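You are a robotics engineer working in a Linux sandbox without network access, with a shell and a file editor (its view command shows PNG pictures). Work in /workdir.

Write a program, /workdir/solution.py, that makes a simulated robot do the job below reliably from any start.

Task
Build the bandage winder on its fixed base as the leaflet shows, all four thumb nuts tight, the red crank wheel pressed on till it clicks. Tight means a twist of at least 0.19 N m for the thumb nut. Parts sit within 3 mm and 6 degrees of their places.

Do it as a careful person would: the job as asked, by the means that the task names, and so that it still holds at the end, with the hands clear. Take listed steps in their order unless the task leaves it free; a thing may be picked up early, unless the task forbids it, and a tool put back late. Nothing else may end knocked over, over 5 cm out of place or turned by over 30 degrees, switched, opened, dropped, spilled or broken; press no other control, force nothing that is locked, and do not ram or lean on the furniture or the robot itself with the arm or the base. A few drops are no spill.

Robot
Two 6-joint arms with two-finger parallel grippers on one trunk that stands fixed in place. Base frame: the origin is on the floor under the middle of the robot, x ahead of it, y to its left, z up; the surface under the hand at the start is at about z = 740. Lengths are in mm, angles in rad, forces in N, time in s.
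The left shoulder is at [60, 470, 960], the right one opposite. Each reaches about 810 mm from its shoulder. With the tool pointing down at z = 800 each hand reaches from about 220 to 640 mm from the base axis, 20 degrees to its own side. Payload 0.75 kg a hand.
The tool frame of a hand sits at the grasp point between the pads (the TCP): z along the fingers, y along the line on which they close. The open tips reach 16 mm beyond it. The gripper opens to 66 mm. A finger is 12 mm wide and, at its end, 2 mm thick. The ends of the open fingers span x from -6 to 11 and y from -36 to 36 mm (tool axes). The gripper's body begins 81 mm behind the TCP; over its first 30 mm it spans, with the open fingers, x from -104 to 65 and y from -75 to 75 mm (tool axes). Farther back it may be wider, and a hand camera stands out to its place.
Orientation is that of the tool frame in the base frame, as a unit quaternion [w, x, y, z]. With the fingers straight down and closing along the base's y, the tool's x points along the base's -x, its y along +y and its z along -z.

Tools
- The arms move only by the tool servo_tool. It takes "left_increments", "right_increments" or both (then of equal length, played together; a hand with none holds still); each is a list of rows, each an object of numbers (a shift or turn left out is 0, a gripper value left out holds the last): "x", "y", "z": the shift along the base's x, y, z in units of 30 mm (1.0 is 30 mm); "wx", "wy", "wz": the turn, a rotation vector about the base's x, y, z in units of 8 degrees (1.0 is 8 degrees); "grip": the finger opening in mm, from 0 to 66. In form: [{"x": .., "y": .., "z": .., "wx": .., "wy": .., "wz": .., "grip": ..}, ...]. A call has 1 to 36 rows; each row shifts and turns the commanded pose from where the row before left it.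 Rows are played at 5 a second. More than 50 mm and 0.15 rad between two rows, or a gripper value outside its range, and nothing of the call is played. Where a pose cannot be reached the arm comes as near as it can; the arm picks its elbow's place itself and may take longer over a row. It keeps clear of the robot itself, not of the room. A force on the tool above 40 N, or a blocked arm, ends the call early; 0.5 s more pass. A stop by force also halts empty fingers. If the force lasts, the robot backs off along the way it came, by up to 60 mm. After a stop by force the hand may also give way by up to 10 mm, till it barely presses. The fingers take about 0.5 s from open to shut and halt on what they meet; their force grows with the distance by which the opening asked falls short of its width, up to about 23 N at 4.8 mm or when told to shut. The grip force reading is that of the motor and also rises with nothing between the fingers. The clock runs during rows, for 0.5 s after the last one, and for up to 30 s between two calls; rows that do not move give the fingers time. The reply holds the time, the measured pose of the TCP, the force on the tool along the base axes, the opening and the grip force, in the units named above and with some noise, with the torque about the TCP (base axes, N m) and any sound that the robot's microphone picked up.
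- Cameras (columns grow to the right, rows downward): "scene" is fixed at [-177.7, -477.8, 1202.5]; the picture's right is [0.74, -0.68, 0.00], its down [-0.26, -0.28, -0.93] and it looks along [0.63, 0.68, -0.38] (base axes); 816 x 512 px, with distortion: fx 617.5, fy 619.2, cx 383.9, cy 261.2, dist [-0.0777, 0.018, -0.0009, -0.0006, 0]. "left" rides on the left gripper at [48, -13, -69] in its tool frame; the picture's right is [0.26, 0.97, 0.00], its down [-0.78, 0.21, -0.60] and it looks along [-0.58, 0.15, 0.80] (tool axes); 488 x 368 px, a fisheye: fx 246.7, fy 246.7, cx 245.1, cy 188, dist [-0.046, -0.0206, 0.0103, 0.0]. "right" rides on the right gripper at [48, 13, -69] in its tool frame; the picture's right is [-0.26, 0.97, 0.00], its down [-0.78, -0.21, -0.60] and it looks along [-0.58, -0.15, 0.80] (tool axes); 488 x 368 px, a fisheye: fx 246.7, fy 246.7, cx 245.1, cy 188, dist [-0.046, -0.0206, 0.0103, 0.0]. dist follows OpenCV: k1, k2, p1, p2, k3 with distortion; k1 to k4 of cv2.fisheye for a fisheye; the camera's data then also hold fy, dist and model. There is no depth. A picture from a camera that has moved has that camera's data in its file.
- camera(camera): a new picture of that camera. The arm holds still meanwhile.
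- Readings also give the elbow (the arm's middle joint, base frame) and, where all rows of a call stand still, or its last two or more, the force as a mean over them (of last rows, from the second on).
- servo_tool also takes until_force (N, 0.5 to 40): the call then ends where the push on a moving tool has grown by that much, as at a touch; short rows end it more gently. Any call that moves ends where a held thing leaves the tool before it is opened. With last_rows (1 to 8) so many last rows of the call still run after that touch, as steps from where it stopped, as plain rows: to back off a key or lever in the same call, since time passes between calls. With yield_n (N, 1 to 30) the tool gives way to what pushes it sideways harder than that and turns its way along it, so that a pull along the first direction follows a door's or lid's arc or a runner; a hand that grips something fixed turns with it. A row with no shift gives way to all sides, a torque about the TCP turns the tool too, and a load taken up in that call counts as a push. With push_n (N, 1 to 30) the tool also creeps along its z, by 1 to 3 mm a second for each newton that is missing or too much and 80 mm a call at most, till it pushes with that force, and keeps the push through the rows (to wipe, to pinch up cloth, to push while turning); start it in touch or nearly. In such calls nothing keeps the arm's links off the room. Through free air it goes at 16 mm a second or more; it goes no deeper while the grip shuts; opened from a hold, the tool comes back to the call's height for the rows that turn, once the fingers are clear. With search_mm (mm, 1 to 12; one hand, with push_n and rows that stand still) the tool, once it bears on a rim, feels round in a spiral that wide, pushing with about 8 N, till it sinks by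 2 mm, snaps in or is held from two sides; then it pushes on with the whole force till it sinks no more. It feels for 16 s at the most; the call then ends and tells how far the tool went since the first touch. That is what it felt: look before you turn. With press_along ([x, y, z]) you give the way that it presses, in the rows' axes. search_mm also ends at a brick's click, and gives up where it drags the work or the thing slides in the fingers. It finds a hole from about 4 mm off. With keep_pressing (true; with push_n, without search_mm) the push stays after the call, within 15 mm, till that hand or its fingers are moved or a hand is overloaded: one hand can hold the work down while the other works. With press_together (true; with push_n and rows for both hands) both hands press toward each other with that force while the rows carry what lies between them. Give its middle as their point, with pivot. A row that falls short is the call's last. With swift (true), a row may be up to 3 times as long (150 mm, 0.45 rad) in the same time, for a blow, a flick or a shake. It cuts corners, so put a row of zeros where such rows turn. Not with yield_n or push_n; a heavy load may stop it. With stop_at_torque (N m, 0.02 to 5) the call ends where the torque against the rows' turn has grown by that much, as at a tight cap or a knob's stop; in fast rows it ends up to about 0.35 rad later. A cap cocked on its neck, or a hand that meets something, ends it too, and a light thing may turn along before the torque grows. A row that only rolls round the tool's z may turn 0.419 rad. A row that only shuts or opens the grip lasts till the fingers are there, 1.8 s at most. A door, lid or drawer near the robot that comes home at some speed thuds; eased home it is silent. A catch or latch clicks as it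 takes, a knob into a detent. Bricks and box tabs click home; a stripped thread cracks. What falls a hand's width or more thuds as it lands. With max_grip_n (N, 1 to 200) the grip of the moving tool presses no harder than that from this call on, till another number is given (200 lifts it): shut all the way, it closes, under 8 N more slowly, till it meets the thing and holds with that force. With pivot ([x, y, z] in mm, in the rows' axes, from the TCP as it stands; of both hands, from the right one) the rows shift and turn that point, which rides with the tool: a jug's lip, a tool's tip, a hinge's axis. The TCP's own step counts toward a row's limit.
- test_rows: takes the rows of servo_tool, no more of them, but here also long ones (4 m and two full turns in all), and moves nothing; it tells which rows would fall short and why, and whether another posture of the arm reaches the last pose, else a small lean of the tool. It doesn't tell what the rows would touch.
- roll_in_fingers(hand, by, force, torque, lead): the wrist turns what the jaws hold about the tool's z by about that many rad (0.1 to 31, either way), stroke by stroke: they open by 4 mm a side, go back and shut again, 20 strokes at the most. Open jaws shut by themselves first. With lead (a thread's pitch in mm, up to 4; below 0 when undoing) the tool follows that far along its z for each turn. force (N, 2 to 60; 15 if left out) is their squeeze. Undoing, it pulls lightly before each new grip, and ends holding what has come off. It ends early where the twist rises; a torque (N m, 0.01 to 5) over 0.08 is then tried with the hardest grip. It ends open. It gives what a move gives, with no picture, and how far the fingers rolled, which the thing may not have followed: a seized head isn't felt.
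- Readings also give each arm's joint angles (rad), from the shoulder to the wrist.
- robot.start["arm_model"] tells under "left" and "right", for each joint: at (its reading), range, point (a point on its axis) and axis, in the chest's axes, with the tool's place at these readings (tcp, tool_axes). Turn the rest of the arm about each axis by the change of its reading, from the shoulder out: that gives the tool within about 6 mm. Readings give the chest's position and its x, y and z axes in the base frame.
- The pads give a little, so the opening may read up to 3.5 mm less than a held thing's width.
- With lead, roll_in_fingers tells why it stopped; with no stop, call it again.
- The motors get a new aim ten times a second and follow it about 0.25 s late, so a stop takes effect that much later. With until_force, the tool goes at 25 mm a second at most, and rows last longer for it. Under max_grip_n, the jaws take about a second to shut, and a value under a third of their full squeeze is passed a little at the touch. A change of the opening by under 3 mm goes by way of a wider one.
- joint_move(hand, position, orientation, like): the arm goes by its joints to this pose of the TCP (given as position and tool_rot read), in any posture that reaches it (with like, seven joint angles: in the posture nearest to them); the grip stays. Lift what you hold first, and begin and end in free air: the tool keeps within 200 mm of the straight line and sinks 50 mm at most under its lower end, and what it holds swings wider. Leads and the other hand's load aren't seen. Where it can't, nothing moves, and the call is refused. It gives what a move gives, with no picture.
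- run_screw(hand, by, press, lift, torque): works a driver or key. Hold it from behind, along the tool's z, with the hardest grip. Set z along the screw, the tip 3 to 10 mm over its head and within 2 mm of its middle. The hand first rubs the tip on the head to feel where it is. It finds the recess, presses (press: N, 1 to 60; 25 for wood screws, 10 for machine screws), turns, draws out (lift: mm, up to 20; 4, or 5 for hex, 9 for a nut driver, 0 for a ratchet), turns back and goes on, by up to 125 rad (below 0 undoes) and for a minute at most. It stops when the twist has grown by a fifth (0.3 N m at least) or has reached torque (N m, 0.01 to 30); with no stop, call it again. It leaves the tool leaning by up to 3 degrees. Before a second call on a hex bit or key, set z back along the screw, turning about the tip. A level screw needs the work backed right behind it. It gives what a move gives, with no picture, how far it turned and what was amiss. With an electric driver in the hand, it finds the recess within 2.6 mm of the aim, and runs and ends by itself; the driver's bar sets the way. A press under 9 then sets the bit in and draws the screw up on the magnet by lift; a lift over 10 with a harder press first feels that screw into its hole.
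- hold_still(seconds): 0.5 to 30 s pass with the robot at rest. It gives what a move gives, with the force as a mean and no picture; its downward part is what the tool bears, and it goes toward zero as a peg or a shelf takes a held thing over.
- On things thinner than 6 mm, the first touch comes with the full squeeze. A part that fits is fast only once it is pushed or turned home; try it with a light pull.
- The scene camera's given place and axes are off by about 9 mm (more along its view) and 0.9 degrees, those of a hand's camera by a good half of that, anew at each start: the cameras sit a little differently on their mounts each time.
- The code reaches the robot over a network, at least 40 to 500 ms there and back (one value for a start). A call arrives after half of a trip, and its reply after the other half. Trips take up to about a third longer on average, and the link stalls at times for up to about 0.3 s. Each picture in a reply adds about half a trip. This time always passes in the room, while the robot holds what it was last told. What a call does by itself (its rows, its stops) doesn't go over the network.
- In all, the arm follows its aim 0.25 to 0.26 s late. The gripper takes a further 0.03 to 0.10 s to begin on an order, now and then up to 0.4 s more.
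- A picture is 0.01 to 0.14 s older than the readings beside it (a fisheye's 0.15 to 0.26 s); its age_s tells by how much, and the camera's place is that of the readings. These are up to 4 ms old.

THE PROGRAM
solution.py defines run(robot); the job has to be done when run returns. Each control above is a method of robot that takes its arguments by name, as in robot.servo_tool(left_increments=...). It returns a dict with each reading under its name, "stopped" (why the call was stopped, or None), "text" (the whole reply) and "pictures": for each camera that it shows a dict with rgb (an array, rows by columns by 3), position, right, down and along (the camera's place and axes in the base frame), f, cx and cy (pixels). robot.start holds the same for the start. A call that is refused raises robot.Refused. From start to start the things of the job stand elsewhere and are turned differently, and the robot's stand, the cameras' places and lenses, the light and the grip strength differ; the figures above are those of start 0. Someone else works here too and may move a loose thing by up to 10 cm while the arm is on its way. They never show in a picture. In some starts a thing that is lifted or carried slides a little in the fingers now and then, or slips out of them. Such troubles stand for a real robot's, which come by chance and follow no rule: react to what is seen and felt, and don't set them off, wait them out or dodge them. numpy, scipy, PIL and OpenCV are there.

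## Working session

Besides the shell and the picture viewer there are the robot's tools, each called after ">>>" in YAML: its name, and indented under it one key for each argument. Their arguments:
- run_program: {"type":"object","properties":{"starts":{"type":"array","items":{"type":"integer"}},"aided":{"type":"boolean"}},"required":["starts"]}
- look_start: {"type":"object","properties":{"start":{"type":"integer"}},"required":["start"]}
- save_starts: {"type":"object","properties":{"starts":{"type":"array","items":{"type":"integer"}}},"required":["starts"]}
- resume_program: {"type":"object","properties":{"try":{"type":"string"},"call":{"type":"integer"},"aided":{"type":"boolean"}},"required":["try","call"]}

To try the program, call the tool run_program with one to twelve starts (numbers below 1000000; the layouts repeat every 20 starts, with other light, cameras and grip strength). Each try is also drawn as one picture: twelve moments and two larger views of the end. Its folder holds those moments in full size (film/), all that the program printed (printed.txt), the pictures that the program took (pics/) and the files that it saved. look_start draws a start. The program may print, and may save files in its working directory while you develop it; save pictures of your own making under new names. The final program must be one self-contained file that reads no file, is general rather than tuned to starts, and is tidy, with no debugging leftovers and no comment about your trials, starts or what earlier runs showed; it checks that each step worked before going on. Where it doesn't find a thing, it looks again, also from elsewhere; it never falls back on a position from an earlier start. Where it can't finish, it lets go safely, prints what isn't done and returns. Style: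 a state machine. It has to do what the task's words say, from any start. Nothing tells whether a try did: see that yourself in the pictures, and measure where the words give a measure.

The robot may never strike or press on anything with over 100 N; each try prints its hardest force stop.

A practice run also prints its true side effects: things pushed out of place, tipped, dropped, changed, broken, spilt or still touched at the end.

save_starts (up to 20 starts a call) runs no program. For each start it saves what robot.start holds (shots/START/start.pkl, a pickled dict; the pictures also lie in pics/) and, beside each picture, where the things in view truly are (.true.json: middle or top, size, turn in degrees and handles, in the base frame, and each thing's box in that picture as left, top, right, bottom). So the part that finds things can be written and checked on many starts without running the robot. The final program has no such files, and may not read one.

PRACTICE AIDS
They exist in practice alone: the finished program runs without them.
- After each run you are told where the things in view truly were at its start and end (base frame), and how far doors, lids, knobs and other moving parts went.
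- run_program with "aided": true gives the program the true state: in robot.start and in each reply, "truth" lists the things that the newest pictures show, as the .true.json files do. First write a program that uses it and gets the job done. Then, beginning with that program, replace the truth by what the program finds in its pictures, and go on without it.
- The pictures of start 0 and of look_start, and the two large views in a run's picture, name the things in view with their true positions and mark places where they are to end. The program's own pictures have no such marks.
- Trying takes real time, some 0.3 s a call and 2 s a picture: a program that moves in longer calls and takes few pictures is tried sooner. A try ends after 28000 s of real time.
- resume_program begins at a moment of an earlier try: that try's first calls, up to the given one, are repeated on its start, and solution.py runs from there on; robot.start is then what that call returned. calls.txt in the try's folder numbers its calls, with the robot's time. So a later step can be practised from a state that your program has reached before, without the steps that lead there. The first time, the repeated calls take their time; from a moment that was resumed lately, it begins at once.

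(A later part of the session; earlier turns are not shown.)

```bash
cd /workdir && cat src/g_job.py
```

```text
# ---------------------------------------------------------------------------------------------
# The job
# ---------------------------------------------------------------------------------------------
def view(x, y, z, yaw=0.0, tilt=0.0):
    return flat(x, y, z, yaw) @ turn("y", -tilt) @ DOWN


VIEWS = ([("left", view(*spec)) for spec in ((300, 90, 1010, -10), (410, 170, 1030, -15), (540, 340, 1000, 0),
                                             (420, 370, 1040, 0), (290, 380, 1050, 5))]
         + [("right", view(*spec)) for spec in ((300, -20, 1010, 20), (430, -110, 1020, 20), (530, -230, 1000, 10),
                                                (420, -280, 1040, 0), (290, -260, 1050, 0))])
PARKED = dict(left=view(250, 430, 1000), right=view(250, -430, 1000))

# seat is the part's pose on the plate, and depth is how far it sinks into it along the seat's z.
Step = namedtuple("Step", "name kind seat depth")
SIDES = (("left", STUD_PLACE), ("right", -STUD_PLACE))
NUT_LEVEL = CHEEK_HEIGHT + BAR_HEIGHT
PITCH = 1.0
MOST_FAILURES = 9       # in one step
STEPS = (
    [Step(f"{side} cheek", "cheek", shift(y=y), STUD_HEIGHT) for side, y in SIDES]
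    + [Step(f"roller {i + 1}", "roller", shift(x, 0, floor + 3.85), CHEEK_HEIGHT - floor) for i, (x, floor) in enumerate(ROLLER_SLOTS)]
    + [Step(f"{side} bearing", "bearing", shift(NOTCH_X, y, NOTCH_FLOOR), CHEEK_HEIGHT - NOTCH_FLOOR) for side, y in SIDES]
    + [Step("spindle", "spindle", shift(NOTCH_X, 0, SPINDLE_HEIGHT), 11.0)]
    + [Step(f"{side} clamp bar", "bar", shift(0, y, CHEEK_HEIGHT), STUD_HEIGHT - CHEEK_HEIGHT) for side, y in SIDES]
    + [Step(f"{end} {side} nut", "nut", shift(x, y, NUT_LEVEL), STUD_HEIGHT - NUT_LEVEL)
       for end, x in (("far", STUD_PLACE), ("near", -STUD_PLACE)) for side, y in SIDES[::-1]]
    + [Step("crank wheel", "wheel", shift(NOTCH_X, SPINDLE_STOP, SPINDLE_HEIGHT) @ turn("x", 90), SPINDLE_STOP - SPINDLE_TIP)])


class Job:
    """Each state is a method that returns the name of the next one."""

    def __init__(self, robot):
        self.world = World(robot)
        self.todo, self.failures = list(STEPS), 0
        self.arm = self.part = self.planner = self.route = self.place = self.grasp = None
        self.tight = False
        self.parked = set()

    # Helpers -----------------------------------------------------------------------------------
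    @property
    def step(self):
        return self.todo[0]

    @property
    def handling(self):
        return HANDLING[self.step.kind]

    def use(self, arm):
        """Takes the other arm out of the way."""
        for other in self.world.arms:
            if other is not arm and other not in self.parked:
                other.travel(PARKED[other.side])
                self.parked.add(other)
        self.parked.discard(arm)
        self.arm = arm

    def look_from(self, arm, T):
        self.use(arm)
        arm.travel(T)
        return self.world.look(arm)

    def holding(self, height, offset=np.eye(4)):
        """The hand's pose that has the held part at a height over its seat."""
        return self.world.plate.T @ self.place @ shift(z=height) @ offset @ inv(self.part.local)

    def feet(self):
        """How far the part's feet are from their places, in the seat's axes."""
        return apply(inv(self.world.plate.T @ self.place) @ self.part.T, self.handling.feet) - self.handling.feet

    def look_at_load(self):
        fit = self.world.look(self.arm, search=False)
        note("  look", fit.match(self.part), fit.match(self.world.plate), self.arm.width, self.feet().ravel() if self.place is not None else "")
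        if (fit.match(self.part) < 0.2 and self.place is not None) or self.arm.width < self.handling.width - 5:
            raise Trouble(f"the {self.part.kind} is not in the fingers as it should be")

    def hover(self, height):
        """Moves the part over its seat, and again while friction leaves it off to a side."""
        for _ in range(3):
            self.arm.move(self.holding(height), 8)
            note("  hover", self.feet().ravel())
            if np.abs(self.feet()[:, :2]).max() < 0.9:
                break

    def rub(self, height, radius, yaw):
        """Rubs the held part in widening circles, so that it finds its way in."""
        rows = np.arange(1, 33)
        sizes = np.minimum(rows / 26, (33 - rows) / 5)
        offsets = [flat(radius * size * np.cos(row * np.pi / 4), radius * size * np.sin(row * np.pi / 4), 0,
                        yaw * size * np.sin(row * 0.4 * np.pi)) for row, size in zip(rows, sizes)]
        joints = self.arm.joints(self.holding(height, np.array(offsets + offsets[-1:] * 2)))
        if self.step.kind == "wheel":
            self.arm.push(joints)
        else:
            self.arm.send(joints + self.arm.band(joints) * (0, 1, 0, 0, 0, 0))
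        note("  rubbed", self.feet().ravel())

    def round_stud(self, height, start, end, pace=8.0):
        """Joint angles that take the hand round a nut's stud from one yaw to another, by pace degrees a row."""
        rows = np.arange(int(abs(end - start) / pace) + 3)
        speeds = np.minimum(1 + np.minimum(rows, rows[::-1]), 3)
        yaws = start + (end - start) * np.cumsum(speeds) / speeds.sum()
        return self.arm.joints(self.world.plate.T @ self.step.seat @ shift(z=height) @ turn("z", yaws) @ self.grasp)

    def twist(self, height, first, last):
        """Turns a nut in short steps; tells the yaw reached and whether the fingers slid over it.

        They ride up its corners, and so open a little, only under more twist than a tight nut needs.
        """
        arm, narrowest = self.arm, self.arm.width
        yaws = np.linspace(first, last, int((first - last) / 12.5) + 2)
        for start, end in zip(yaws, yaws[1:]):
            arm.push(self.round_stud(height, start, end)[-3::2], 1)
            note("    step", first - end, arm.width, arm.torque)
            if arm.width > narrowest + 0.7:
                return end, True
            narrowest = min(narrowest, arm.width)
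        return last, False

    def approach(self, grasp):
        """Brings the open fingers round a part that is on the plate."""
        arm, part = self.arm, self.part
        arm.travel(backed(part.T @ grasp, 35), grip=self.handling.width + PICK_GAP)
        self.world.look(arm, search=False)
        arm.move(backed(part.T @ grasp, 7), 8)
        arm.push(arm.line(part.T @ grasp, 4))

    def let_go(self):
        self.arm.grip(self.handling.width + RELEASE_GAP)
        self.arm.load = None

    # States: finding things --------------------------------------------------------------------
    def survey(self):
        """Looks over the table.  The plate has to be found before other things can be placed."""
        world, views, pictures = self.world, list(VIEWS), []
        for count, (side, T) in enumerate(views):
            picture = self.look_from(getattr(world, side), T).picture
            if world.plate.state != "unseen":
                picture.camera = SimpleNamespace(T=picture.T)
                pictures.append(picture)
            elif count < len(VIEWS):
                views.insert(max(len(views) - 5, count + 2), (side, shift(30, 0, 10) @ T))
        if world.plate.state == "unseen":
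            raise Trouble("the base was not found")
        world.map_strangers(pictures)
        world.left.wall = world.plate.T[1, 3] + WALL
        note("unseen", [p.kind for p in world.parts if p.state == "unseen"], world.plate.T[:2, 3])
        return "choose"

    def search(self):
        """Looks for a missing part from other places, first where such a part was last seen."""
        world, kind = self.world, self.step.kind
        world.missed = kind
        last = min(world.of(kind, "unseen"), key=lambda part: norm(part.T[:2, 3] - self.arm.T[:2, 3])).T[:3, 3]
        views = [(getattr(world, side), shift(20, 25 - 50 * (self.failures % 2), -45) @ T) for side, T in VIEWS]
        views.sort(key=lambda view: norm(view[1][:2, 3] + (40, 0) - last[:2]))
        for arm, T in [vantage(world.arms, last, 90 * self.failures + yaw) for yaw in (0, 180) if last.any()] + views:
            self.look_from(arm, T)
            if world.of(kind, "loose"):
                return "choose"
        world.decoys.clear()
        raise Trouble(f"no {kind} was found")

    # States: taking a part ---------------------------------------------------------------------
    def choose(self):
        if not self.todo:
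            return "finish"
        world, step = self.world, self.step
        planners = [Planner(world, part, world.plate.T @ step.seat, step.depth) for part in world.of(step.kind, "loose")]
        if not planners:
            return "search"
        self.route, self.planner = best_route(planners)
        note("route", step.name, self.route.cost, self.route.arm.side, self.route.direct, self.route.skewed, self.route.goal[:3, 3], self.route.goal[:3, 2])
        if not np.isfinite(self.route.cost):
            for planner in planners:
                world.dismiss(planner.part)
            raise Trouble(f"no grasp reaches a {step.kind}")
        self.part, self.place, self.tight = self.planner.part, None, False
        self.use(self.route.arm)
        self.arm.clicked = False
        return "pick"

    def pick(self):
        world, arm, part, goal = self.world, self.arm, self.part, self.route.goal
        width, planned = self.handling.width, part.T
        arm.travel(backed(goal, 70), grip=self.route.opening)
        picture = world.look(arm, search=False).picture
        before = part.T
        if not world.in_rack(part):
            world.identify(arm, picture, part, [before], on_table(3, 6), max(0.7 - 0.1 * self.failures, 0.3))
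        if part.state != "loose":
            world.dismiss(part.put(None, before))
        world.search(arm, picture)
        change = gap(planned, part.T)
        note("  seen", part.state, change / sigmas(1, 1))
        symmetric = len(self.handling.lying) == len(ALL_TURNS)
        if part.state != "loose" or norm(change[:3]) > 12 or (norm(change[3:]) > 15 * DEG and not symmetric):
            raise Trouble(f"the {part.kind} is not where it was")
        relative = inv(part.T) @ shift(*change[:3]) @ goal if symmetric else inv(planned) @ goal
        arm.move(backed(part.T @ relative, 24), 15)
        fit = world.look(arm, search=False)
        note("  near", fit.match(part), gap(arm.T, backed(part.T @ relative, 24)) / sigmas(1, 1))
        if part.state != "loose" or (fit.match(part) < 0.3 and not world.in_rack(part)):
            raise Trouble(f"the {part.kind} is not where it was")
        arm.move(backed(part.T @ relative, 7), 8)
        arm.push(arm.line(part.T @ relative, 4))
        note("  at", gap(arm.T, part.T @ relative) / sigmas(1, 1))
        arm.grip(0)
        note("  width", arm.width, arm.reply[arm.side + "_grip_force"])
        if not width - 4.5 < arm.width < (self.route.opening - 1 if self.route.skewed else width + 1.5):
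            part.state = "unseen"
            raise Trouble(f"the fingers missed the {part.kind}")
        slip = inv(shift(*PAD)) @ inv(arm.T) @ part.T @ relative @ shift(*PAD)
        slip = shift(*PAD) @ twist(gap(np.eye(4), slip) * (1, 0, 1, 0, 1, 0)) @ shift(*-PAD)
        part.hold(arm, slip @ inv(relative if part.kind == "wheel" else self.route.grasp))
        part.unturned = slip @ inv(relative) if self.route.skewed and len(self.handling.lying) == 1 else None
        world.unsettle(part)
        arm.move(shift(z=30) @ arm.T, 8)
        return "carry" if self.route.direct else "stop_over"

    def stop_over(self):
        """Puts the part down where a better grasp can take it."""
        arm, part = self.arm, self.part
        self.place, self.failures = None, self.failures + 1
        cost, place = self.planner.stopover(arm, inv(part.local))
        note("stopover", cost, place[:3, 3], heading(place))
        arm.travel(shift(z=25) @ place @ inv(part.local))
        self.look_at_load()
        arm.move(shift(z=7) @ place @ inv(part.local), 8)
        arm.press(shift(z=-1.5) @ place @ inv(part.local), 4)
        note("  down", gap(part.T, place) / sigmas(1, 1))
        self.let_go()
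        part.put_down(on_table(2, 2))
        arm.move(backed(arm.T, 50))
        self.world.look(arm)
        return "choose"

    # States: putting a part in -----------------------------------------------------------------
    def carry(self):
        arm, step = self.arm, self.step
        costs = self.planner.seating(arm, inv(self.part.local)[None])[0]
        note("  seating", costs.min())
        self.place = step.seat @ self.handling.seated[costs.argmin()]
        if step.kind == "nut":
            self.place = step.seat @ turn("z", self.planner.stroke(arm, inv(self.part.local))[0])
        arm.travel(self.holding(max(step.depth + 24, STUD_HEIGHT + 20 - step.seat[2, 3])))
        self.look_at_load()
        return "insert"

    def insert(self):
        """Brings the part onto its seat and feels for the way in."""
        arm, depth, kind = self.arm, self.step.depth, self.step.kind
        lead_in, radius, yaw = dict(nut=(1.3, 2.5, 0), wheel=(2.5, 4, 0)).get(kind, (2.5, 4, 2))

        def entered():
            return self.feet()[:, 2].max() < depth - lead_in

        for _ in range(4):
            arm.move(self.holding(depth + 11), 8)
            self.look_at_load()
            self.hover(depth + 5)
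            arm.press(self.holding(depth - 6), 3)
            note("  down", self.feet().ravel(), arm.force)
            for rubbed in range(3):
                if rubbed or not entered():
                    self.rub(depth - 6, radius, yaw)
                self.look_at_load()
                if entered():
                    return dict(cheek="pass_shoulder", bar="pass_shoulder", nut="start_nut", wheel="press_wheel").get(kind, "push_home")
            arm.push(arm.line(shift(*12 * self.planner.seat[:3, 2]) @ arm.T, 5))
        raise Trouble(f"the {self.step.name} does not go in")

    def pass_shoulder(self):
        """Swings a part to and fro as it comes down over the shoulders at which the studs' threads end.

        A soft arm that is held up pushes away from its base, so the swings are drawn toward that.
        """
        arm, shoulder = self.arm, STUD_SHOULDER - self.step.seat[2, 3]
        outward = (inv(self.world.plate.T @ self.place)[:3, :3] @ (arm.T - arm.base.T)[:3, 3])[:2]
        outward, rows = complex(*outward) / norm(outward), np.arange(1, 35)
        for swing in (2.8, 3.5, 4.5, 5.5, 3.0, 6.5):
            height = self.feet()[:, 2]
            if height.max() < shoulder - 1.8:
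                return "push_home"
            heights = np.interp(rows, (0, 24), (min(height.mean(), shoulder + 5), shoulder - 7))
            swings = swing * np.sin(rows * np.pi / 3) * np.exp(1j * np.array([0, 1.2, -0.6, 0.6, -1.2, 0])[rows // 6])
            offsets = outward * (swings - 0.3 * swing - 0.35 * np.maximum(shoulder - heights, 0)) * ramp(rows, 35, 31)
            arm.push(arm.joints(self.holding(0, np.array([shift(o.real, o.imag, h) for o, h in zip(offsets, heights)]))))
            self.look_at_load()
            note("  swung", swing, int(self.feet()[:, 2].max() < shoulder - 1.8), self.feet().ravel(), arm.force)
        return "push_home"

    def push_home(self):
        """Pushes in short stages, so that a part that binds is not forced but wiggled."""
        arm, overshoots = self.arm, [5, 5, 8, 8, 11]
        while overshoots:
            aim = max(self.feet()[:, 2].mean() - 18, -3)
            arm.press(self.holding(aim), 6)
            note("  home", self.feet().ravel(), arm.force)
            height = self.feet()[:, 2].max()
            if height > max(aim + 7, 1.5):
                self.rub(max(height - 12, -overshoots[0]), 2, 1)
            elif aim > 0:
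                continue
            overshoots.pop(0)
            self.look_at_load()
            if self.feet()[:, 2].max() < 5 and self.feet()[:, 2].mean() < 3.5:
                return "release"
        raise Trouble(f"the {self.step.name} does not go home")

    def start_nut(self):
        """Gives the nut its first turn, pressing it onto the thread."""
        self.grasp, start = inv(self.part.local), heading(self.place)
        first, last = self.planner.stroke(self.arm, self.grasp)
        start += 360 * round((first - start) / 360)
        note("  yaws", start, first, last)
        self.arm.push(self.round_stud(self.feet()[0, 2] - 4, start, last))
        self.place = self.step.seat @ turn("z", last)
        return "release"

    def run_down(self):
        """Turns the nut stroke by stroke, first briskly and then feeling for the end of its way."""
        world, arm, part, seat = self.world, self.arm, self.part, self.step.seat
        self.grasp = self.planner.grasps[self.planner.onward[arm].argmin()]
        first, last = self.planner.stroke(arm, self.grasp)
        height, turned, unwatched, slips = self.feet()[0, 2], 0.0, 0.0, 0
        note("  tighten", first, last, self.grasp[:3, 2], height)
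        part.mount(world.plate, seat @ shift(z=height))
        self.approach(turn("z", first) @ self.grasp)
        while turned < 360 * (self.step.depth / PITCH + 2):
            ready = world.plate.T @ seat @ shift(z=height + 0.5) @ turn("z", first) @ self.grasp
            arm.settle(ready)
            arm.grip(0)
            if abs(arm.width - self.handling.width + 1) > 3:
                raise Trouble(f"the fingers missed the {self.step.name}")
            level = height + (arm.T - ready)[2, 3]
            if height - PITCH * (first - last) / 360 > 2.2 and not self.failures:
                arm.push(self.round_stud(level, first, last), 1)
                yaw, slipped = last, False
            else:
                yaw, slipped = self.twist(level, first, last)
            note("  stroke", first - yaw, slipped, height, level - height, arm.width, arm.force, arm.torque)
            slips = slips + 1 if slipped else 0
            if slips == 3:
                self.tight = True
                return "release"
            turned, unwatched = turned + first - yaw, unwatched + first - yaw
            height = max(height - PITCH * (first - yaw) / 360, 0.5)
            arm.follow(self.round_stud(height + 0.5, yaw, first), 2, self.handling.width + PICK_GAP)
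            if unwatched > 300:
                part.mount(world.plate, seat @ shift(z=height))
                fit = world.look(arm, search=False)
                note("  nut", fit.match(part), self.feet().ravel(), height)
                height, unwatched = self.feet()[0, 2], 0.0
                if fit.match(part) < 0.3 or (turned > 900 and height > self.step.depth - 3.2):
                    raise Trouble(f"the {self.step.name} does not run on its thread")
        raise Trouble(f"the {self.step.name} does not come tight")

    def press_wheel(self):
        """Pushes the wheel on, a little harder each time, till it clicks."""
        arm = self.arm
        for height in (4, -2, -4.5, -7, -9.5, -12):
            if not arm.clicked:
                arm.press(self.holding(height), 4)
                note("  pressed", self.feet().ravel(), arm.force, arm.clicked)
        if not arm.clicked:
            raise Trouble("the crank wheel does not click")
        arm.move(shift(*1.5 * self.planner.seat[:3, 2]) @ arm.T, 4)
        return "release"

    def release(self):
        arm, part = self.arm, self.part
        self.grasp = inv(part.T) @ arm.T
        height = max(self.feet()[:, 2].mean(), 0) if part.kind in ("nut", "wheel") else 0
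        self.let_go()
        part.mount(self.world.plate, self.place @ shift(z=height))
        arm.move(backed(arm.T, 50), 10)
        return "check"

    def check(self):
        """Looks whether the part is in its seat, short of it or not there at all, if need be from several sides."""
        world, arm, part, step = self.world, self.arm, self.part, self.step
        for yaw in (None, 0, 120, 240):
            fit = world.look(arm) if yaw is None else self.look_from(*vantage([arm], self.planner.seat[:3, 3], yaw))
            match = fit.match(part)
            if match < 0.4:
                places = [self.place @ shift(z=height) for height in np.arange(0, step.depth + 2, 3)]
                match = world.find_mounted(arm, fit.picture, part, places)
            note("  mounted", match, fit.match(world.plate), self.feet().ravel())
            if match > 0.3 and np.abs(self.feet()[:, :2]).max() < 2.8:
                break
        else:
            part.state, self.place = "unseen", None
            raise Trouble(f"the {step.name} is not in its place")
        if part.kind == "nut" and not self.tight:
            return "run_down"
        short = 0.6 * self.feet()[:, 2].mean() + 0.4 * self.feet()[:, 2].max()
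        if not arm.clicked if part.kind == "wheel" else short > min(2.2 + 0.6 * self.failures, 4):
            self.failures, self.tight = self.failures + 1, False
            return "run_down" if part.kind == "nut" else "regrip"
        self.todo.pop(0)
        self.failures, self.place = 0, None
        return "choose"

    def regrip(self):
        """Takes hold again of a part that stands short of its seat."""
        arm, part = self.arm, self.part
        self.approach(self.grasp)
        arm.grip(0)
        if abs(arm.width - self.handling.width + 1.5) > 3:
            raise Trouble(f"the fingers missed the {self.step.name}")
        part.hold(arm, inv(arm.T) @ part.T)
        return dict(cheek="pass_shoulder", bar="pass_shoulder", wheel="press_wheel").get(part.kind, "push_home")

    # States: trouble and the end ---------------------------------------------------------------
    def recover(self):
        """Finds out whether the hand still holds its part, and gets clear."""
        world, arm, part = self.world, self.arm, self.part
        at_seat = self.place is not None and np.abs(self.feet()[:, :2]).max() < 8
        height = self.feet()[:, 2].max() if at_seat else np.inf
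        if arm.load and arm.width > self.handling.width - 5:
            if part.kind in ("nut", "wheel") and height < self.step.depth - 1.5:
                return "release"
            arm.push(arm.line(self.holding(self.step.depth + 15) if height < self.step.depth + 10 else shift(z=20) @ arm.T, 6))
            return "stop_over"
        if arm.load and height < self.step.depth + 10:
            return "release"
        if arm.load:
            part.put_down(on_table(5, 5))
            part.state, arm.load, self.place = "unseen", None, None
        arm.grip(max(arm.width + 6, self.handling.width + RELEASE_GAP))
        arm.move(backed(arm.T, 40), 10)
        if self.place is not None:
            return "check"
        world.look(arm)
        return "choose"

    def finish(self):
        """Puts down what the hand may still hold, takes both hands clear and tells what is left to do."""
        for action in (self.free_hand, lambda: self.use(None)):
            try:
                action()
            except Trouble as trouble:
                print(f"While finishing: {trouble}.")
        print("Not done: " + ", ".join(step.name for step in self.todo) + "." if self.todo else "The winder is built.")

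    def free_hand(self):
        if self.arm.load:
            getattr(self, self.recover())()


def run(robot):
    job, state = Job(robot), "survey"
    while state:
        try:
            state = getattr(job, state)()
        except (Trouble, robot.Refused) as trouble:
            print(f"Trouble in {state}: {trouble}.")
            job.failures += 1
            state = "recover" if job.part else "survey"
        if state and job.failures > MOST_FAILURES:
            state = "finish"
```

```bash
cd /workdir && cat src/b_models.py src/e_world.py
```

```text
# ---------------------------------------------------------------------------------------------
# The kit.  Origins lie in the middle of the underside; rollers and spindle have theirs on the axis.
# ---------------------------------------------------------------------------------------------
TABLE = 740.0
PLATE_HEIGHT = 18.0
BENCH_FRONT, LEAFLET, WALL = -255.0, 170.0, 577.0       # from the plate, which is fixed to the bench: x, x and y
STUD_PLACE, STUD_HEIGHT, STUD_SHOULDER = 70.0, 77.5, 64.5
CHEEK_HEIGHT, BAR_HEIGHT, NUT_HEIGHT = 56.0, 12.0, 16.0
ROLLER_SLOTS = ((-24.0, 24.0), (-48.0, 42.0), (0.0, 42.0))      # x and floor, in the leaflet's order
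NOTCH_X, NOTCH_FLOOR = 37.0, 36.0
SPINDLE_HEIGHT, SPINDLE_TIP, SPINDLE_STOP = 49.0, -103.7, -88.0
WHEEL_THICKNESS = 19.0
RACK_NOTCHES, RACK_AXIS = (-60.0, -20.0, 20.0, 60.0), dict(roller=20.0, spindle=21.0)
BOTH = (-1, 1)
PAD = np.array([3.8, 0.0, 10.0])        # in the tool's axes, the middle of the patch that the fingers touch with


def holes(top):
    return [rod("z", (top - 1, top + 0.1), 3.35, "hole", (a * STUD_PLACE, 0), 12) for a in BOTH]


def cheek_solids():
    ys, top = (-7.87, 7.87), CHEEK_HEIGHT - 0.1
    cuts = sorted([(x, 4.55, floor) for x, floor in ROLLER_SLOTS] + [(NOTCH_X, 11.6, NOTCH_FLOOR)])
    for x, half, floor in cuts:
        yield box((x - half, x + half), ys, (0.1, floor - 0.1), "blue")
    xs = [-82.9] + [x + a * half for x, half, _ in cuts for a in BOTH] + [82.9]
    for a, b in zip(xs[::2], xs[1::2]):
        bevelled = [(a + 1.5 * (a > xs[0]), top), (b - 1.5 * (b < xs[-1]), top)]
        yield Solid([(x, y, z) for x, z in [*itertools.product((a, b), (0.1, top - 1.1)), *bevelled] for y in ys], "blue")
    yield from holes(top)


def bearing_solids():
    yield box((-11, 11), (-11.4, 11.4), (0.1, 8), "brass")
    for a in BOTH:
        yield box((a * 5.5, a * 11), (-11.4, 11.4), (0.1, 19.2), "brass")
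        for b in BOTH:
            yield box((a * 5.5, a * 15.9), (b * 8.5, b * 11.4), (0.1, 19.2), "brass")


def rack_solids():
    yield box((-17, 17), (-70, 70), (0, 3), "wood")
    for b in BOTH:
        ys = (b * 65.2, b * 74.8)
        yield box((-74.7, 74.7), ys, (0, 15.7), "wood")
        for x, a in itertools.product(RACK_NOTCHES, BOTH):
            yield box((x + a * 6, x + a * 11.8), ys, (15, 21.7), "wood")


def finger_solids(s):
    waist = [(15, s * 4.3, -30), (-16.7, s * 4.3, -30), (18.6, s * 20.8, -30), (-9, s * 20.8, -30)]
    root = [(26, s * 6, -38), (26, s * 40, -38), (31, s * 9, -55), (31, s * 42, -55), (-27, s * 7, -47),
            (24, s * 8, -81), (-34, s * 8, -81), (24, s * 42, -81), (-25, s * 42, -81)]
    tip = [(x, y, 16) for x in (9.3, -0.6) for y in (0, s * 1.7)]
    return Solid(tip + waist, "finger"), Solid(waist + root, "finger")


def gripper_solids(s):
    yield box((-25, 25), (-72, 72), (-95, -66), "finger")
    yield box((-27, 20), (-26, 26), (-128, -93), "finger")
    yield box((-28, 28), (-28, 28), (-215, -128), "finger")
    yield box((43, 65), (s * 6, s * 24), (-89, -67), "finger")
    yield box((20, 45), (s * 10, s * 20), (-86, -78), "finger")
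    for corners in (((-95, -94), (-105, -116), (-60, -136), (-49, -112)), ((-25, -108), (-55, -116), (-55, -134), (-25, -130))):
        yield Solid([(x, b * 22, z) for x, z in corners for b in BOTH], "finger")


PLATE = Model(box((-94.75, 94.75), (-99.75, 99.75), (0.5 - PLATE_HEIGHT, 0), "brown"),
              box((-89.2, -70.9), (-50.2, 50.2), (-1, 0.2), "label"),
              *[rod("z", (-1, 0.3), 3.85, "steel", (a * 45.4, b * 90.6), 12) for a in BOTH for b in BOTH],
              *[rod("z", (0, STUD_HEIGHT - 0.5), 2.9, "steel", (a * STUD_PLACE, b * STUD_PLACE), 12)
                for a in BOTH for b in BOTH])
FINGERS = {s: Model(*finger_solids(s)) for s in BOTH}
GRIPPER = {"left": Model(*gripper_solids(-1)), "right": Model(*gripper_solids(1))}
MODELS = dict(
    plate=PLATE,
    rack=Model(*rack_solids()),
    cheek=Model(*cheek_solids()),
    bar=Model(box((-82.9, 82.9), (-7.9, 7.9), (0.1, 11.95), "wood"), *holes(11.95)),
    bearing=Model(*bearing_solids()),
    nut=Model(rod("z", (0.1, 15.85), 12.3, "black", sides=20)),
    roller=Model(rod("y", (-60, 60), 6.9, "cream"), rod("y", (-76.9, 76.9), 3.85, "steel")),
    spindle=Model(rod("y", (-54.5, 54.5), 7.3, "steel"), rod("y", (-84.5, 83.6), 5, "steel"),
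                  *[rod("y", (a * 54.5, a * 57.5), 8.8, "steel") for a in BOTH],
                  rod("y", (-84.5, SPINDLE_STOP), 6.85, "steel"), rod("y", (SPINDLE_STOP, SPINDLE_TIP), 3.8, "steel")),
    wheel=Model(rod("z", (0.1, WHEEL_THICKNESS), 25.9, "red", sides=24),
                rod("z", (WHEEL_THICKNESS - 1, 44), 5.6, "black", (16.8, 0))))


# ---------------------------------------------------------------------------------------------
# The things on the table: finding them and keeping track of them
# ---------------------------------------------------------------------------------------------
KIT = dict(plate=1, rack=1, cheek=2, roller=3, bearing=2, spindle=1, bar=2, nut=4, wheel=1)
# How a thing is found: its material, the heights at which that shows, the height of its origin,
# and the turns at which its footprint is tried.
Sign = namedtuple("Sign", "kind material heights level yaws")
SIGNS = (Sign("plate", "brown", (17,), PLATE_HEIGHT, range(0, 90, 6)),
         Sign("roller", "cream", (22,), RACK_AXIS["roller"], range(0, 180, 5)),
         Sign("roller", "cream", (9,), 7, range(0, 180, 5)),
         Sign("spindle", "steel", (21,), RACK_AXIS["spindle"], range(0, 180, 5)),
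         Sign("spindle", "steel", (9,), 8.8, range(0, 180, 5)),
         Sign("cheek", "blue", (12, 32, 52), 0, range(0, 180, 5)),
         Sign("bar", "wood", (2, 10), 0, range(0, 180, 5)),
         Sign("wheel", "red", (3, 16), 0, (0,)),
         Sign("bearing", "brass", (2, 7, 15), 0, (0,)),
         Sign("nut", "black", (3, 13), 0, (0,)))
# Turns that leave the footprint much the same, so that only a closer look tells them apart.
TURNS = dict(plate=(0, 90, 180, 270), rack=(0,), cheek=(0, 180), roller=(0,), bearing=range(0, 180, 30),
             spindle=(0,), bar=(0,), nut=(0,), wheel=range(0, 360, 20))
LEAST_SHARE = dict(plate=0.65, rack=0.3, cheek=0.66, roller=0.6, bearing=0.35, spindle=0.4, bar=0.55, nut=0.55, wheel=0.42)
CELL = 2.0
AREA_X, AREA_Y = np.arange(180, 860, CELL), np.arange(-560, 660, CELL)


def cells(points):
    """Row and column of points in a map of the table."""
    return (np.clip(np.rint((points[..., 1] - AREA_Y[0]) / CELL), 0, len(AREA_Y) - 1).astype(int),
            np.clip(np.rint((points[..., 0] - AREA_X[0]) / CELL), 0, len(AREA_X) - 1).astype(int))


def fill(image, points, value):
    """Fills the convex hull of points (column, row)."""
    cv2.fillConvexPoly(image, cv2.convexHull(np.rint(points * 8).astype(np.int32)), value, shift=3)


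@functools.cache
def stencil(sign, yaw):
    """A filter that answers 1 to the footprint of a thing with nothing of its colour around it."""
    model = MODELS[sign.kind]
    half = int(model.radius / CELL) + 8
    inner = np.zeros((2 * half + 1,) * 2, np.uint8)
    for solid in model.solids:
        if solid.material == MATERIAL[sign.material]:
            fill(inner, apply(turn("z", yaw), solid.points)[:, :2] / CELL + half, 1)
    ring = cv2.dilate(inner, disc(6)) - cv2.dilate(inner, disc(2))
    return (inner / inner.sum() - ring / ring.sum()).astype(np.float32)


class Part(Frame):
    """state is "unseen", "loose", "held" or "mounted"."""

    def __init__(self, belief, kind):
        super().__init__(belief, MODELS[kind])
        self.kind, self.state = kind, "unseen"
        self.unturned = None        # its pose in a skewed hand, in case the fingers have not lined it up
        self.evidence = 0.0         # what speaks for its lying this way round

    def lay(self, T, sigma):
        self.put(None, T, sigma, shift(*T[:3, 3]))
        self.state = "loose"

    def nudge(self, sigma):
        """It may have been moved by about that much."""
        self.belief.P[self.slots, self.slots] += np.diag((sigma / np.maximum(self.sigma, 1e-9)) ** 2)

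    def put_down(self, sigma):
        self.lay(flat(*self.T[:2, 3], TABLE - self.model.underside, heading(self.T)), sigma)

    def hold(self, arm, T, slide=1.0):
        self.put(arm.hand, T, sigmas((2 * slide, 0.4, 2 * slide), (1.0, 3 * slide, 1.0)), shift(*PAD))
        self.state, arm.load = "held", self

    def mount(self, plate, T):
        self.put(plate, T, sigmas(1.5, 2))
        self.state = "mounted"


class Plan:
    """A picture laid flat on the table, to search for footprints in."""

    REACH = 340

    def __init__(self, picture):
        self.picture, self.levels = picture, {}
        x, y = picture.T[:2, 3]
        self.xs, self.ys = AREA_X[np.abs(AREA_X - x) < self.REACH], AREA_Y[np.abs(AREA_Y - y) < self.REACH]

    def read(self, image, height):
        if height not in self.levels:
            x, y = np.meshgrid(self.xs, self.ys)
            points = np.c_[x.ravel(), y.ravel(), np.full(x.size, TABLE + height)]
            self.levels[height] = self.picture.pixels(points).reshape(*x.shape, 2)
        return self.picture.read(image.astype(np.float32), self.levels[height])

    def candidates(self, sign, free):
        """The likeliest poses of a thing among the free pixels, best first."""
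        likeness = ramp(self.picture.like(sign.material), 0.3, 0.7) * free
        shown = np.min([self.read(likeness, height) for height in sign.heights], axis=0)
        area, found = np.sum(stencil(sign, 0) > 0), []
        _, labels = cv2.connectedComponents(cv2.dilate((shown > 0.5).astype(np.uint8), disc(4)))
        for label, (rows, columns) in enumerate(find_objects(labels), 1):
            patch = shown[rows, columns] * (labels[rows, columns] == label)
            for _ in range(3):
                if patch.sum() < 0.3 * area:
                    break
                scores = np.array([cv2.filter2D(patch, -1, stencil(sign, yaw), borderType=cv2.BORDER_CONSTANT)
                                   for yaw in sign.yaws])
                turned, row, column = best = np.unravel_index(scores.argmax(), scores.shape)
                if scores[best] < 0.3:
                    break
                T = flat(self.xs[columns][column], self.ys[rows][row], TABLE + sign.level, sign.yaws[turned])
                found.append((scores[best], T))
                taken = np.zeros(patch.shape, np.uint8)
                fill(taken, (apply(T, MODELS[sign.kind].points)[:, :2] - (self.xs[columns][0], self.ys[rows][0])) / CELL, 1)
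                patch = patch * (cv2.dilate(taken, disc(3)) == 0)
        return [T for _, T in sorted(found, key=lambda item: -item[0])]


class World:
    def __init__(self, robot):
        self.belief = Belief()
        self.arms = self.left, self.right = [Arm(robot, self.belief, side) for side in ("left", "right")]
        self.parts = [Part(self.belief, kind) for kind, count in KIT.items() for _ in range(count)]
        self.plate, self.rack = self.parts[:2]
        self.trial, self.decoys, self.missed = Frame(self.belief), [], None
        self.strangers = np.zeros((len(AREA_Y), len(AREA_X)), np.float32)

    def of(self, kind, state):
        return [part for part in self.parts if part.kind == kind and part.state == state]

    def known(self):
        return [part for part in self.parts if part.state != "unseen"]

    def hiding(self, arm):
        other = self.left if arm is self.right else self.right
        return self.known() + arm.fingers + other.fingers + [other.body]

    def look(self, arm, search=True):
        """Takes a picture, and learns from it where the hand and the things are."""
        picture = arm.snap()
        if self.plate.state != "unseen" and Outline(picture, self.plate, self.hiding(arm)).doubt() > 2.5:
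            self.anchor(arm, picture)
        fit = self.track(arm, picture)
        if search:
            self.search(arm, picture)
        return fit

    def anchor(self, arm, picture):
        """Brings a hand that is badly known to terms with the plate, if that is far from where it should show."""
        fit = Fit(picture, [self.plate], self.hiding(arm))
        plain = fit.match(self.plate)
        fit.undo()
        free = picture.valid & ~picture.cover(arm.fingers, 2)
        for T in Plan(picture).candidates(SIGNS[0], free)[:1] if plain < 0.65 else ():
            quarter = 90 * round((heading(self.plate.T) - heading(T)) / 90)
            self.trial.model = self.plate.model
            self.trial.put(picture.camera, inv(picture.T) @ T @ turn("z", quarter), sigmas(10, 4))
            fit = Fit(picture, [self.trial], arm.fingers, 20)
            better, seen = fit.share(self.trial) > 0.55 and fit.match(self.trial) > plain + 0.08, self.trial.local
            note("anchor", plain, fit.share(self.trial), fit.match(self.trial), better)
            fit.undo()
            if better:
                self.belief.align(self.plate, self.trial.put(picture.camera, seen))

    def track(self, arm, picture):
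        """Fits all known things; those that are plainly not where they were become unseen."""
        bodies, hiding = self.known(), self.hiding(arm)
        if arm.load:
            self.refit_load(arm, picture)
        for spindle in filter(self.in_rack, bodies):
            T = inv(self.rack.T) @ spindle.T
            notch = flat(T[0, 3] - wrap(T[0, 3] - 20, 40), T[1, 3], T[2, 3], heading(T) - wrap(heading(T), 180))
            self.belief.tie(spindle, self.trial.put(self.rack, notch), sigmas((0.8, 99, 99), (99, 99, 0.5)))
        fit = Fit(picture, bodies, hiding)
        poor = [body for body in fit.outlines if fit.match(body) < 0.3]
        if poor:
            fit.undo()
            for body in poor:
                if body.state == "loose" and body is not self.plate and not self.in_rack(body) and self.gone(picture, body, hiding):
                    body.state = "unseen"
            fit = Fit(picture, [body for body in bodies if body not in poor], self.hiding(arm))
        fit.keep()
        return fit

    def in_rack(self, part):
        """Whether a part is the spindle in its notch.  It mirrors the table, so the rack is the better guide to it."""
        return part.kind == "spindle" and part.state == self.rack.state == "loose" and part.T[2, 3] > TABLE + 15

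    def dismiss(self, part):
        """What was taken for a part is passed over until a search has found nothing better."""
        part.state = "unseen"
        self.decoys.append((part.kind, part.T[:2, 3]))

    def unsettle(self, part):
        """Taking a part may have nudged those around it."""
        for other in self.known():
            if other.state == "loose" and other is not self.plate and norm(other.T[:2, 3] - part.T[:2, 3]) < part.model.radius + 50:
                other.nudge(on_table(2.5, 1.5))

    def find_mounted(self, arm, picture, part, places):
        """Takes the best fitting of several poses on the plate as that of a part, and tells how well it fits."""
        results = []
        for place in places:
            part.mount(self.plate, place)
            fit = Fit(picture, [part], self.hiding(arm))
            results.append((fit.match(part), place))
            fit.undo()
        part.mount(self.plate, max(results, key=lambda result: result[0])[1])
        fit = Fit(picture, [part], self.hiding(arm))
        fit.keep()
        return fit.match(part)

    def refit_load(self, arm, picture):
        """A held part may have slid or swung in the fingers since it was last seen."""
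        part, before, results = arm.load, arm.load.local, []
        guesses = [(swing, slide, shift(*PAD) @ turn("y", swing) @ shift(*-PAD) @ before) for swing, slide
                   in ((0, 0.3), (0, 1), (3, 1), (-3, 1), (7, 1), (-7, 1), (12, 1.5), (-12, 1.5), (18, 2), (-18, 2), (0, 4))]
        if part.unturned is not None:
            way = gap(shift(*-PAD) @ before, shift(*-PAD) @ part.unturned)[3:]
            guesses += [(0, 2, shift(*PAD) @ pose(rotation=rotation(way * share)) @ shift(*-PAD) @ before) for share in (0.25, 0.5, 0.75, 1)]
        for swing, slide, guess in guesses:
            part.hold(arm, guess, slide)
            fit = Fit(picture, [part], self.hiding(arm))
            results.append((0.75 * fit.match(part) + 0.25 * fit.share(part) - 0.003 * abs(swing), part.local))
            fit.undo()
            if results[-1][0] > 0.72:
                break
        share, found = max(results, key=lambda result: result[0])
        note("load", np.array([r[0] for r in results]), gap(before, found) / sigmas(1, 1))
        part.hold(arm, found if share > 0.3 else before, 0.3)

    @staticmethod
    def colour(picture, body, hiding):
        """The share of a body that is in view, and how much that looks as it should."""
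        pixels = picture.pixels(apply(body.T, body.model.skin[::1 + len(body.model.skin) // 150]))
        _, owner, material, _ = picture.render([body] + [other for other in hiding if other is not body], pixels)
        shown = (owner == 0) & picture.inside(pixels)
        if not shown.any():
            return 0.0, 0.0
        column, row = np.rint(pixels[shown]).astype(int).T
        return shown.sum() / max(np.sum(picture.render([body], pixels)[1] == 0), 1), picture.likeness[material[shown], row, column].mean()

    def gone(self, picture, body, hiding):
        shown, colour = self.colour(picture, body, hiding)
        return shown > 0.6 and colour < 0.4 and norm(body.T[:3, 3] - picture.T[:3, 3]) < 380

    def search(self, arm, picture):
        """Looks for the things that are unseen."""
        plan = Plan(picture)
        for sign in SIGNS:
            wanted = len(self.of(sign.kind, "unseen"))
            if wanted and self.worth_trying(sign):
                free = picture.valid & ~picture.cover(self.hiding(arm), 1)
                for T in list(filter(self.on_bench, plan.candidates(sign, free)))[:wanted + 2]:
                    for part in self.of(sign.kind, "unseen")[:1]:
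                        self.identify(arm, picture, part, [T], on_table(4, 4 if len(sign.yaws) > 1 else 12))
            if sign is SIGNS[1]:
                self.search_rack(arm, picture)
        for spindle in self.of("spindle", "loose"):
            self.orient(arm, picture, spindle)

    def on_bench(self, T):
        x, y, _ = (T - self.plate.T)[:3, 3]
        return self.plate.state == "unseen" or (x > BENCH_FRONT + 8 and y < WALL - 20)

    def worth_trying(self, sign):
        """A known rack tells where its parts lie.  Steel looks much like a shadow, so it is a last resort."""
        if sign.kind in RACK_AXIS and (sign.level == RACK_AXIS[sign.kind]) != (self.rack.state == "unseen"):
            return False
        return sign.kind == "plate" or (self.plate.state != "unseen" and (sign.kind != "spindle" or self.missed == "spindle"))

    def search_rack(self, arm, picture):
        """The rack shows little of itself and the spindle has no colour, so the rollers lead to both."""
        def in_notch(rack, part):
            x, y, _ = apply(inv(rack), part.T[:3, 3])
            return np.abs(x - np.array(RACK_NOTCHES)).min() < 6 and abs(y) < 7

        racked = [part for part in self.of("roller", "loose") if part.T[2, 3] > TABLE + 15 and norm((part.T - picture.T)[:3, 3]) < 420]
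        if racked and (self.rack.state == "unseen" or not all(in_notch(self.rack.T, part) for part in racked)):
            places = [part.T @ shift(-x, 0, -RACK_AXIS["roller"]) for part in racked for x in RACK_NOTCHES]
            places = [T for k, T in enumerate(places) if all(norm((T - other)[:3, 3]) > 5 for other in places[:k])]
            counts = [sum(in_notch(T, part) for part in racked) for T in places]
            self.identify(arm, picture, self.rack, [T for T, count in zip(places, counts) if count == max(counts)], on_table(2, 1))
            for part in self.of("bar", "loose") + racked if self.rack.state == "loose" else ():
                if self.overlaps(part) if part.kind == "bar" else not in_notch(self.rack.T, part):
                    part.state = "unseen"
        for kind in RACK_AXIS if self.rack.state == "loose" else ():
            for part in self.of(kind, "unseen")[:1]:
                self.identify(arm, picture, part, [self.rack.T @ shift(x, 0, RACK_AXIS[kind]) for x in range(-100, 101, 40)], on_table(2.5, 1.5))

    def orient(self, arm, picture, spindle):
        """The ends of the spindle differ little, so the evidence of all pictures is added up."""
        hiding, self.trial.model = [body for body in self.hiding(arm) if body is not spindle], spindle.model
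        evidence = []
        for half in HALF_TURNS:
            fit = Fit(picture, [self.trial.put(None, spindle.T @ half, on_table(3, 3))], hiding, 10)
            evidence.append(fit.evidence(self.trial))
            fit.undo()
        if min(evidence) > -99:
            spindle.evidence += evidence[0] - evidence[1]
            note("orient", evidence[0] - evidence[1], spindle.evidence)
        if spindle.evidence < 0:
            spindle.rest, spindle.evidence = spindle.rest @ HALF_TURNS[1], -spindle.evidence
            spindle.nudge(on_table(3, 1))
            self.belief.set(self.belief.x)

    def identify(self, arm, picture, part, places, sigma, strictness=1.0):
        """Takes the place and turn that fit best, if they fit well, as those of a thing.

        A strictness under 1 is for a thing that was seen there before.
        """
        part.state = "unseen"
        hiding, results = self.hiding(arm), []
        places = [T for T in places if not any(kind == part.kind and norm(T[:2, 3] - spot) < 15 for kind, spot in self.decoys)]
        for T in [place @ turn("z", yaw) for place in places for yaw in TURNS[part.kind]]:
            part.lay(T, sigma)
            if not self.overlaps(part):
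                results.append((self.colour(picture, part, hiding), T))
        least_shown = 0.25 if part is self.rack or strictness < 1 else 0.55
        poses = [T for (shown, _), T in sorted(results, key=lambda result: -result[0][1]) if shown > least_shown]
        results = []
        for T in poses[:2 if part.kind == "wheel" else 8]:
            part.lay(T, sigma)
            fit = Fit(picture, [part], hiding, 20 if part is self.plate else 10)
            shown, colour = self.colour(picture, part, hiding)
            share = fit.share(part, 0)
            merit = fit.evidence(part) if part.kind == "bearing" else share
            colour -= self.halo(picture, part, hiding) * (1 if strictness == 1 else ramp(share, 0.8, 0.5))
            results.append((merit, share, shown, colour, part.T, inv(picture.T) @ part.T))
            fit.undo()
        _, share, shown, colour, T, seen = max(results, key=lambda result: result[0], default=(0, 0, 0, 0, None, None))
        if results: note("identify", part.kind, [round(b[1], 2) for b in results], round(share, 2), T[:2, 3].round(), round(shown, 2), round(colour, 2))
        least_colour = 0.35 if part.kind in ("bearing", "rack") else 0.45
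        if share > strictness * LEAST_SHARE[part.kind] and shown > least_shown and colour > strictness * least_colour:
            part.lay(T, on_table(40, 12))
            self.belief.align(part, self.trial.put(picture.camera, seen))
            Fit(picture, [part], hiding, 4).keep()
            part.evidence *= strictness < 1
        else:
            part.state = "unseen"

    @staticmethod
    def halo(picture, part, hiding):
        """What it counts against a small part that its colour goes on around it."""
        if part.kind not in ("bearing", "nut"):
            return 0.0
        ring = picture.cover([part], 5) & ~picture.cover([part], 2) & ~picture.cover(hiding, 2) & picture.valid
        spill = picture.likeness[part.model.solids[0].material][ring].sum() / (ring.sum() + 1)
        return float(spill) * (10 if part.kind == "bearing" else 2)

    def overlaps(self, part):
        """Whether the middle of a thing lies within the bounds of another."""
        middle = apply(part.T, part.model.middle)
        for other in self.known():
            if other is not part and not (other is self.rack and middle[2] > TABLE + 15 and part.kind in RACK_AXIS) and part is not self.rack:
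                point = apply(inv(other.T), middle)
                if np.all((point > other.model.points.min(axis=0) - 4) & (point < other.model.points.max(axis=0) + 4)):
                    return True
        return False

    def map_strangers(self, pictures):
        """Heights of the coloured things that are no parts of the kit."""
        x, y = np.meshgrid(AREA_X[::2], AREA_Y[::2])
        heights = np.array([10, 30, 50, 70, 90])
        votes = np.zeros((len(heights), *x.shape))
        for picture in pictures:
            rgb = picture.rgb + 0.03
            tint = np.log(rgb.max(axis=2) / rgb.min(axis=2))
            vote = np.where(tint > 0.25, 1.0 * ~picture.cover(self.known(), 5), -9.0 * (tint < 0.1) * (rgb[..., 1] > 0.6))
            for level, height in zip(votes, heights):
                pixels = picture.pixels(np.c_[x.ravel(), y.ravel(), np.full(x.size, TABLE + height)]).reshape(*x.shape, 2)
                level += picture.read((vote * picture.valid).astype(np.float32), pixels, cv2.INTER_NEAREST)
        solid = [cv2.morphologyEx((level > 1.5).astype(np.uint8), cv2.MORPH_OPEN, disc(1)) for level in votes]
        tops = np.max(solid * (heights + 15)[:, None, None], axis=0).astype(np.float32)
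        self.strangers = cv2.resize(tops, self.strangers.shape[::-1], interpolation=cv2.INTER_NEAREST)
```

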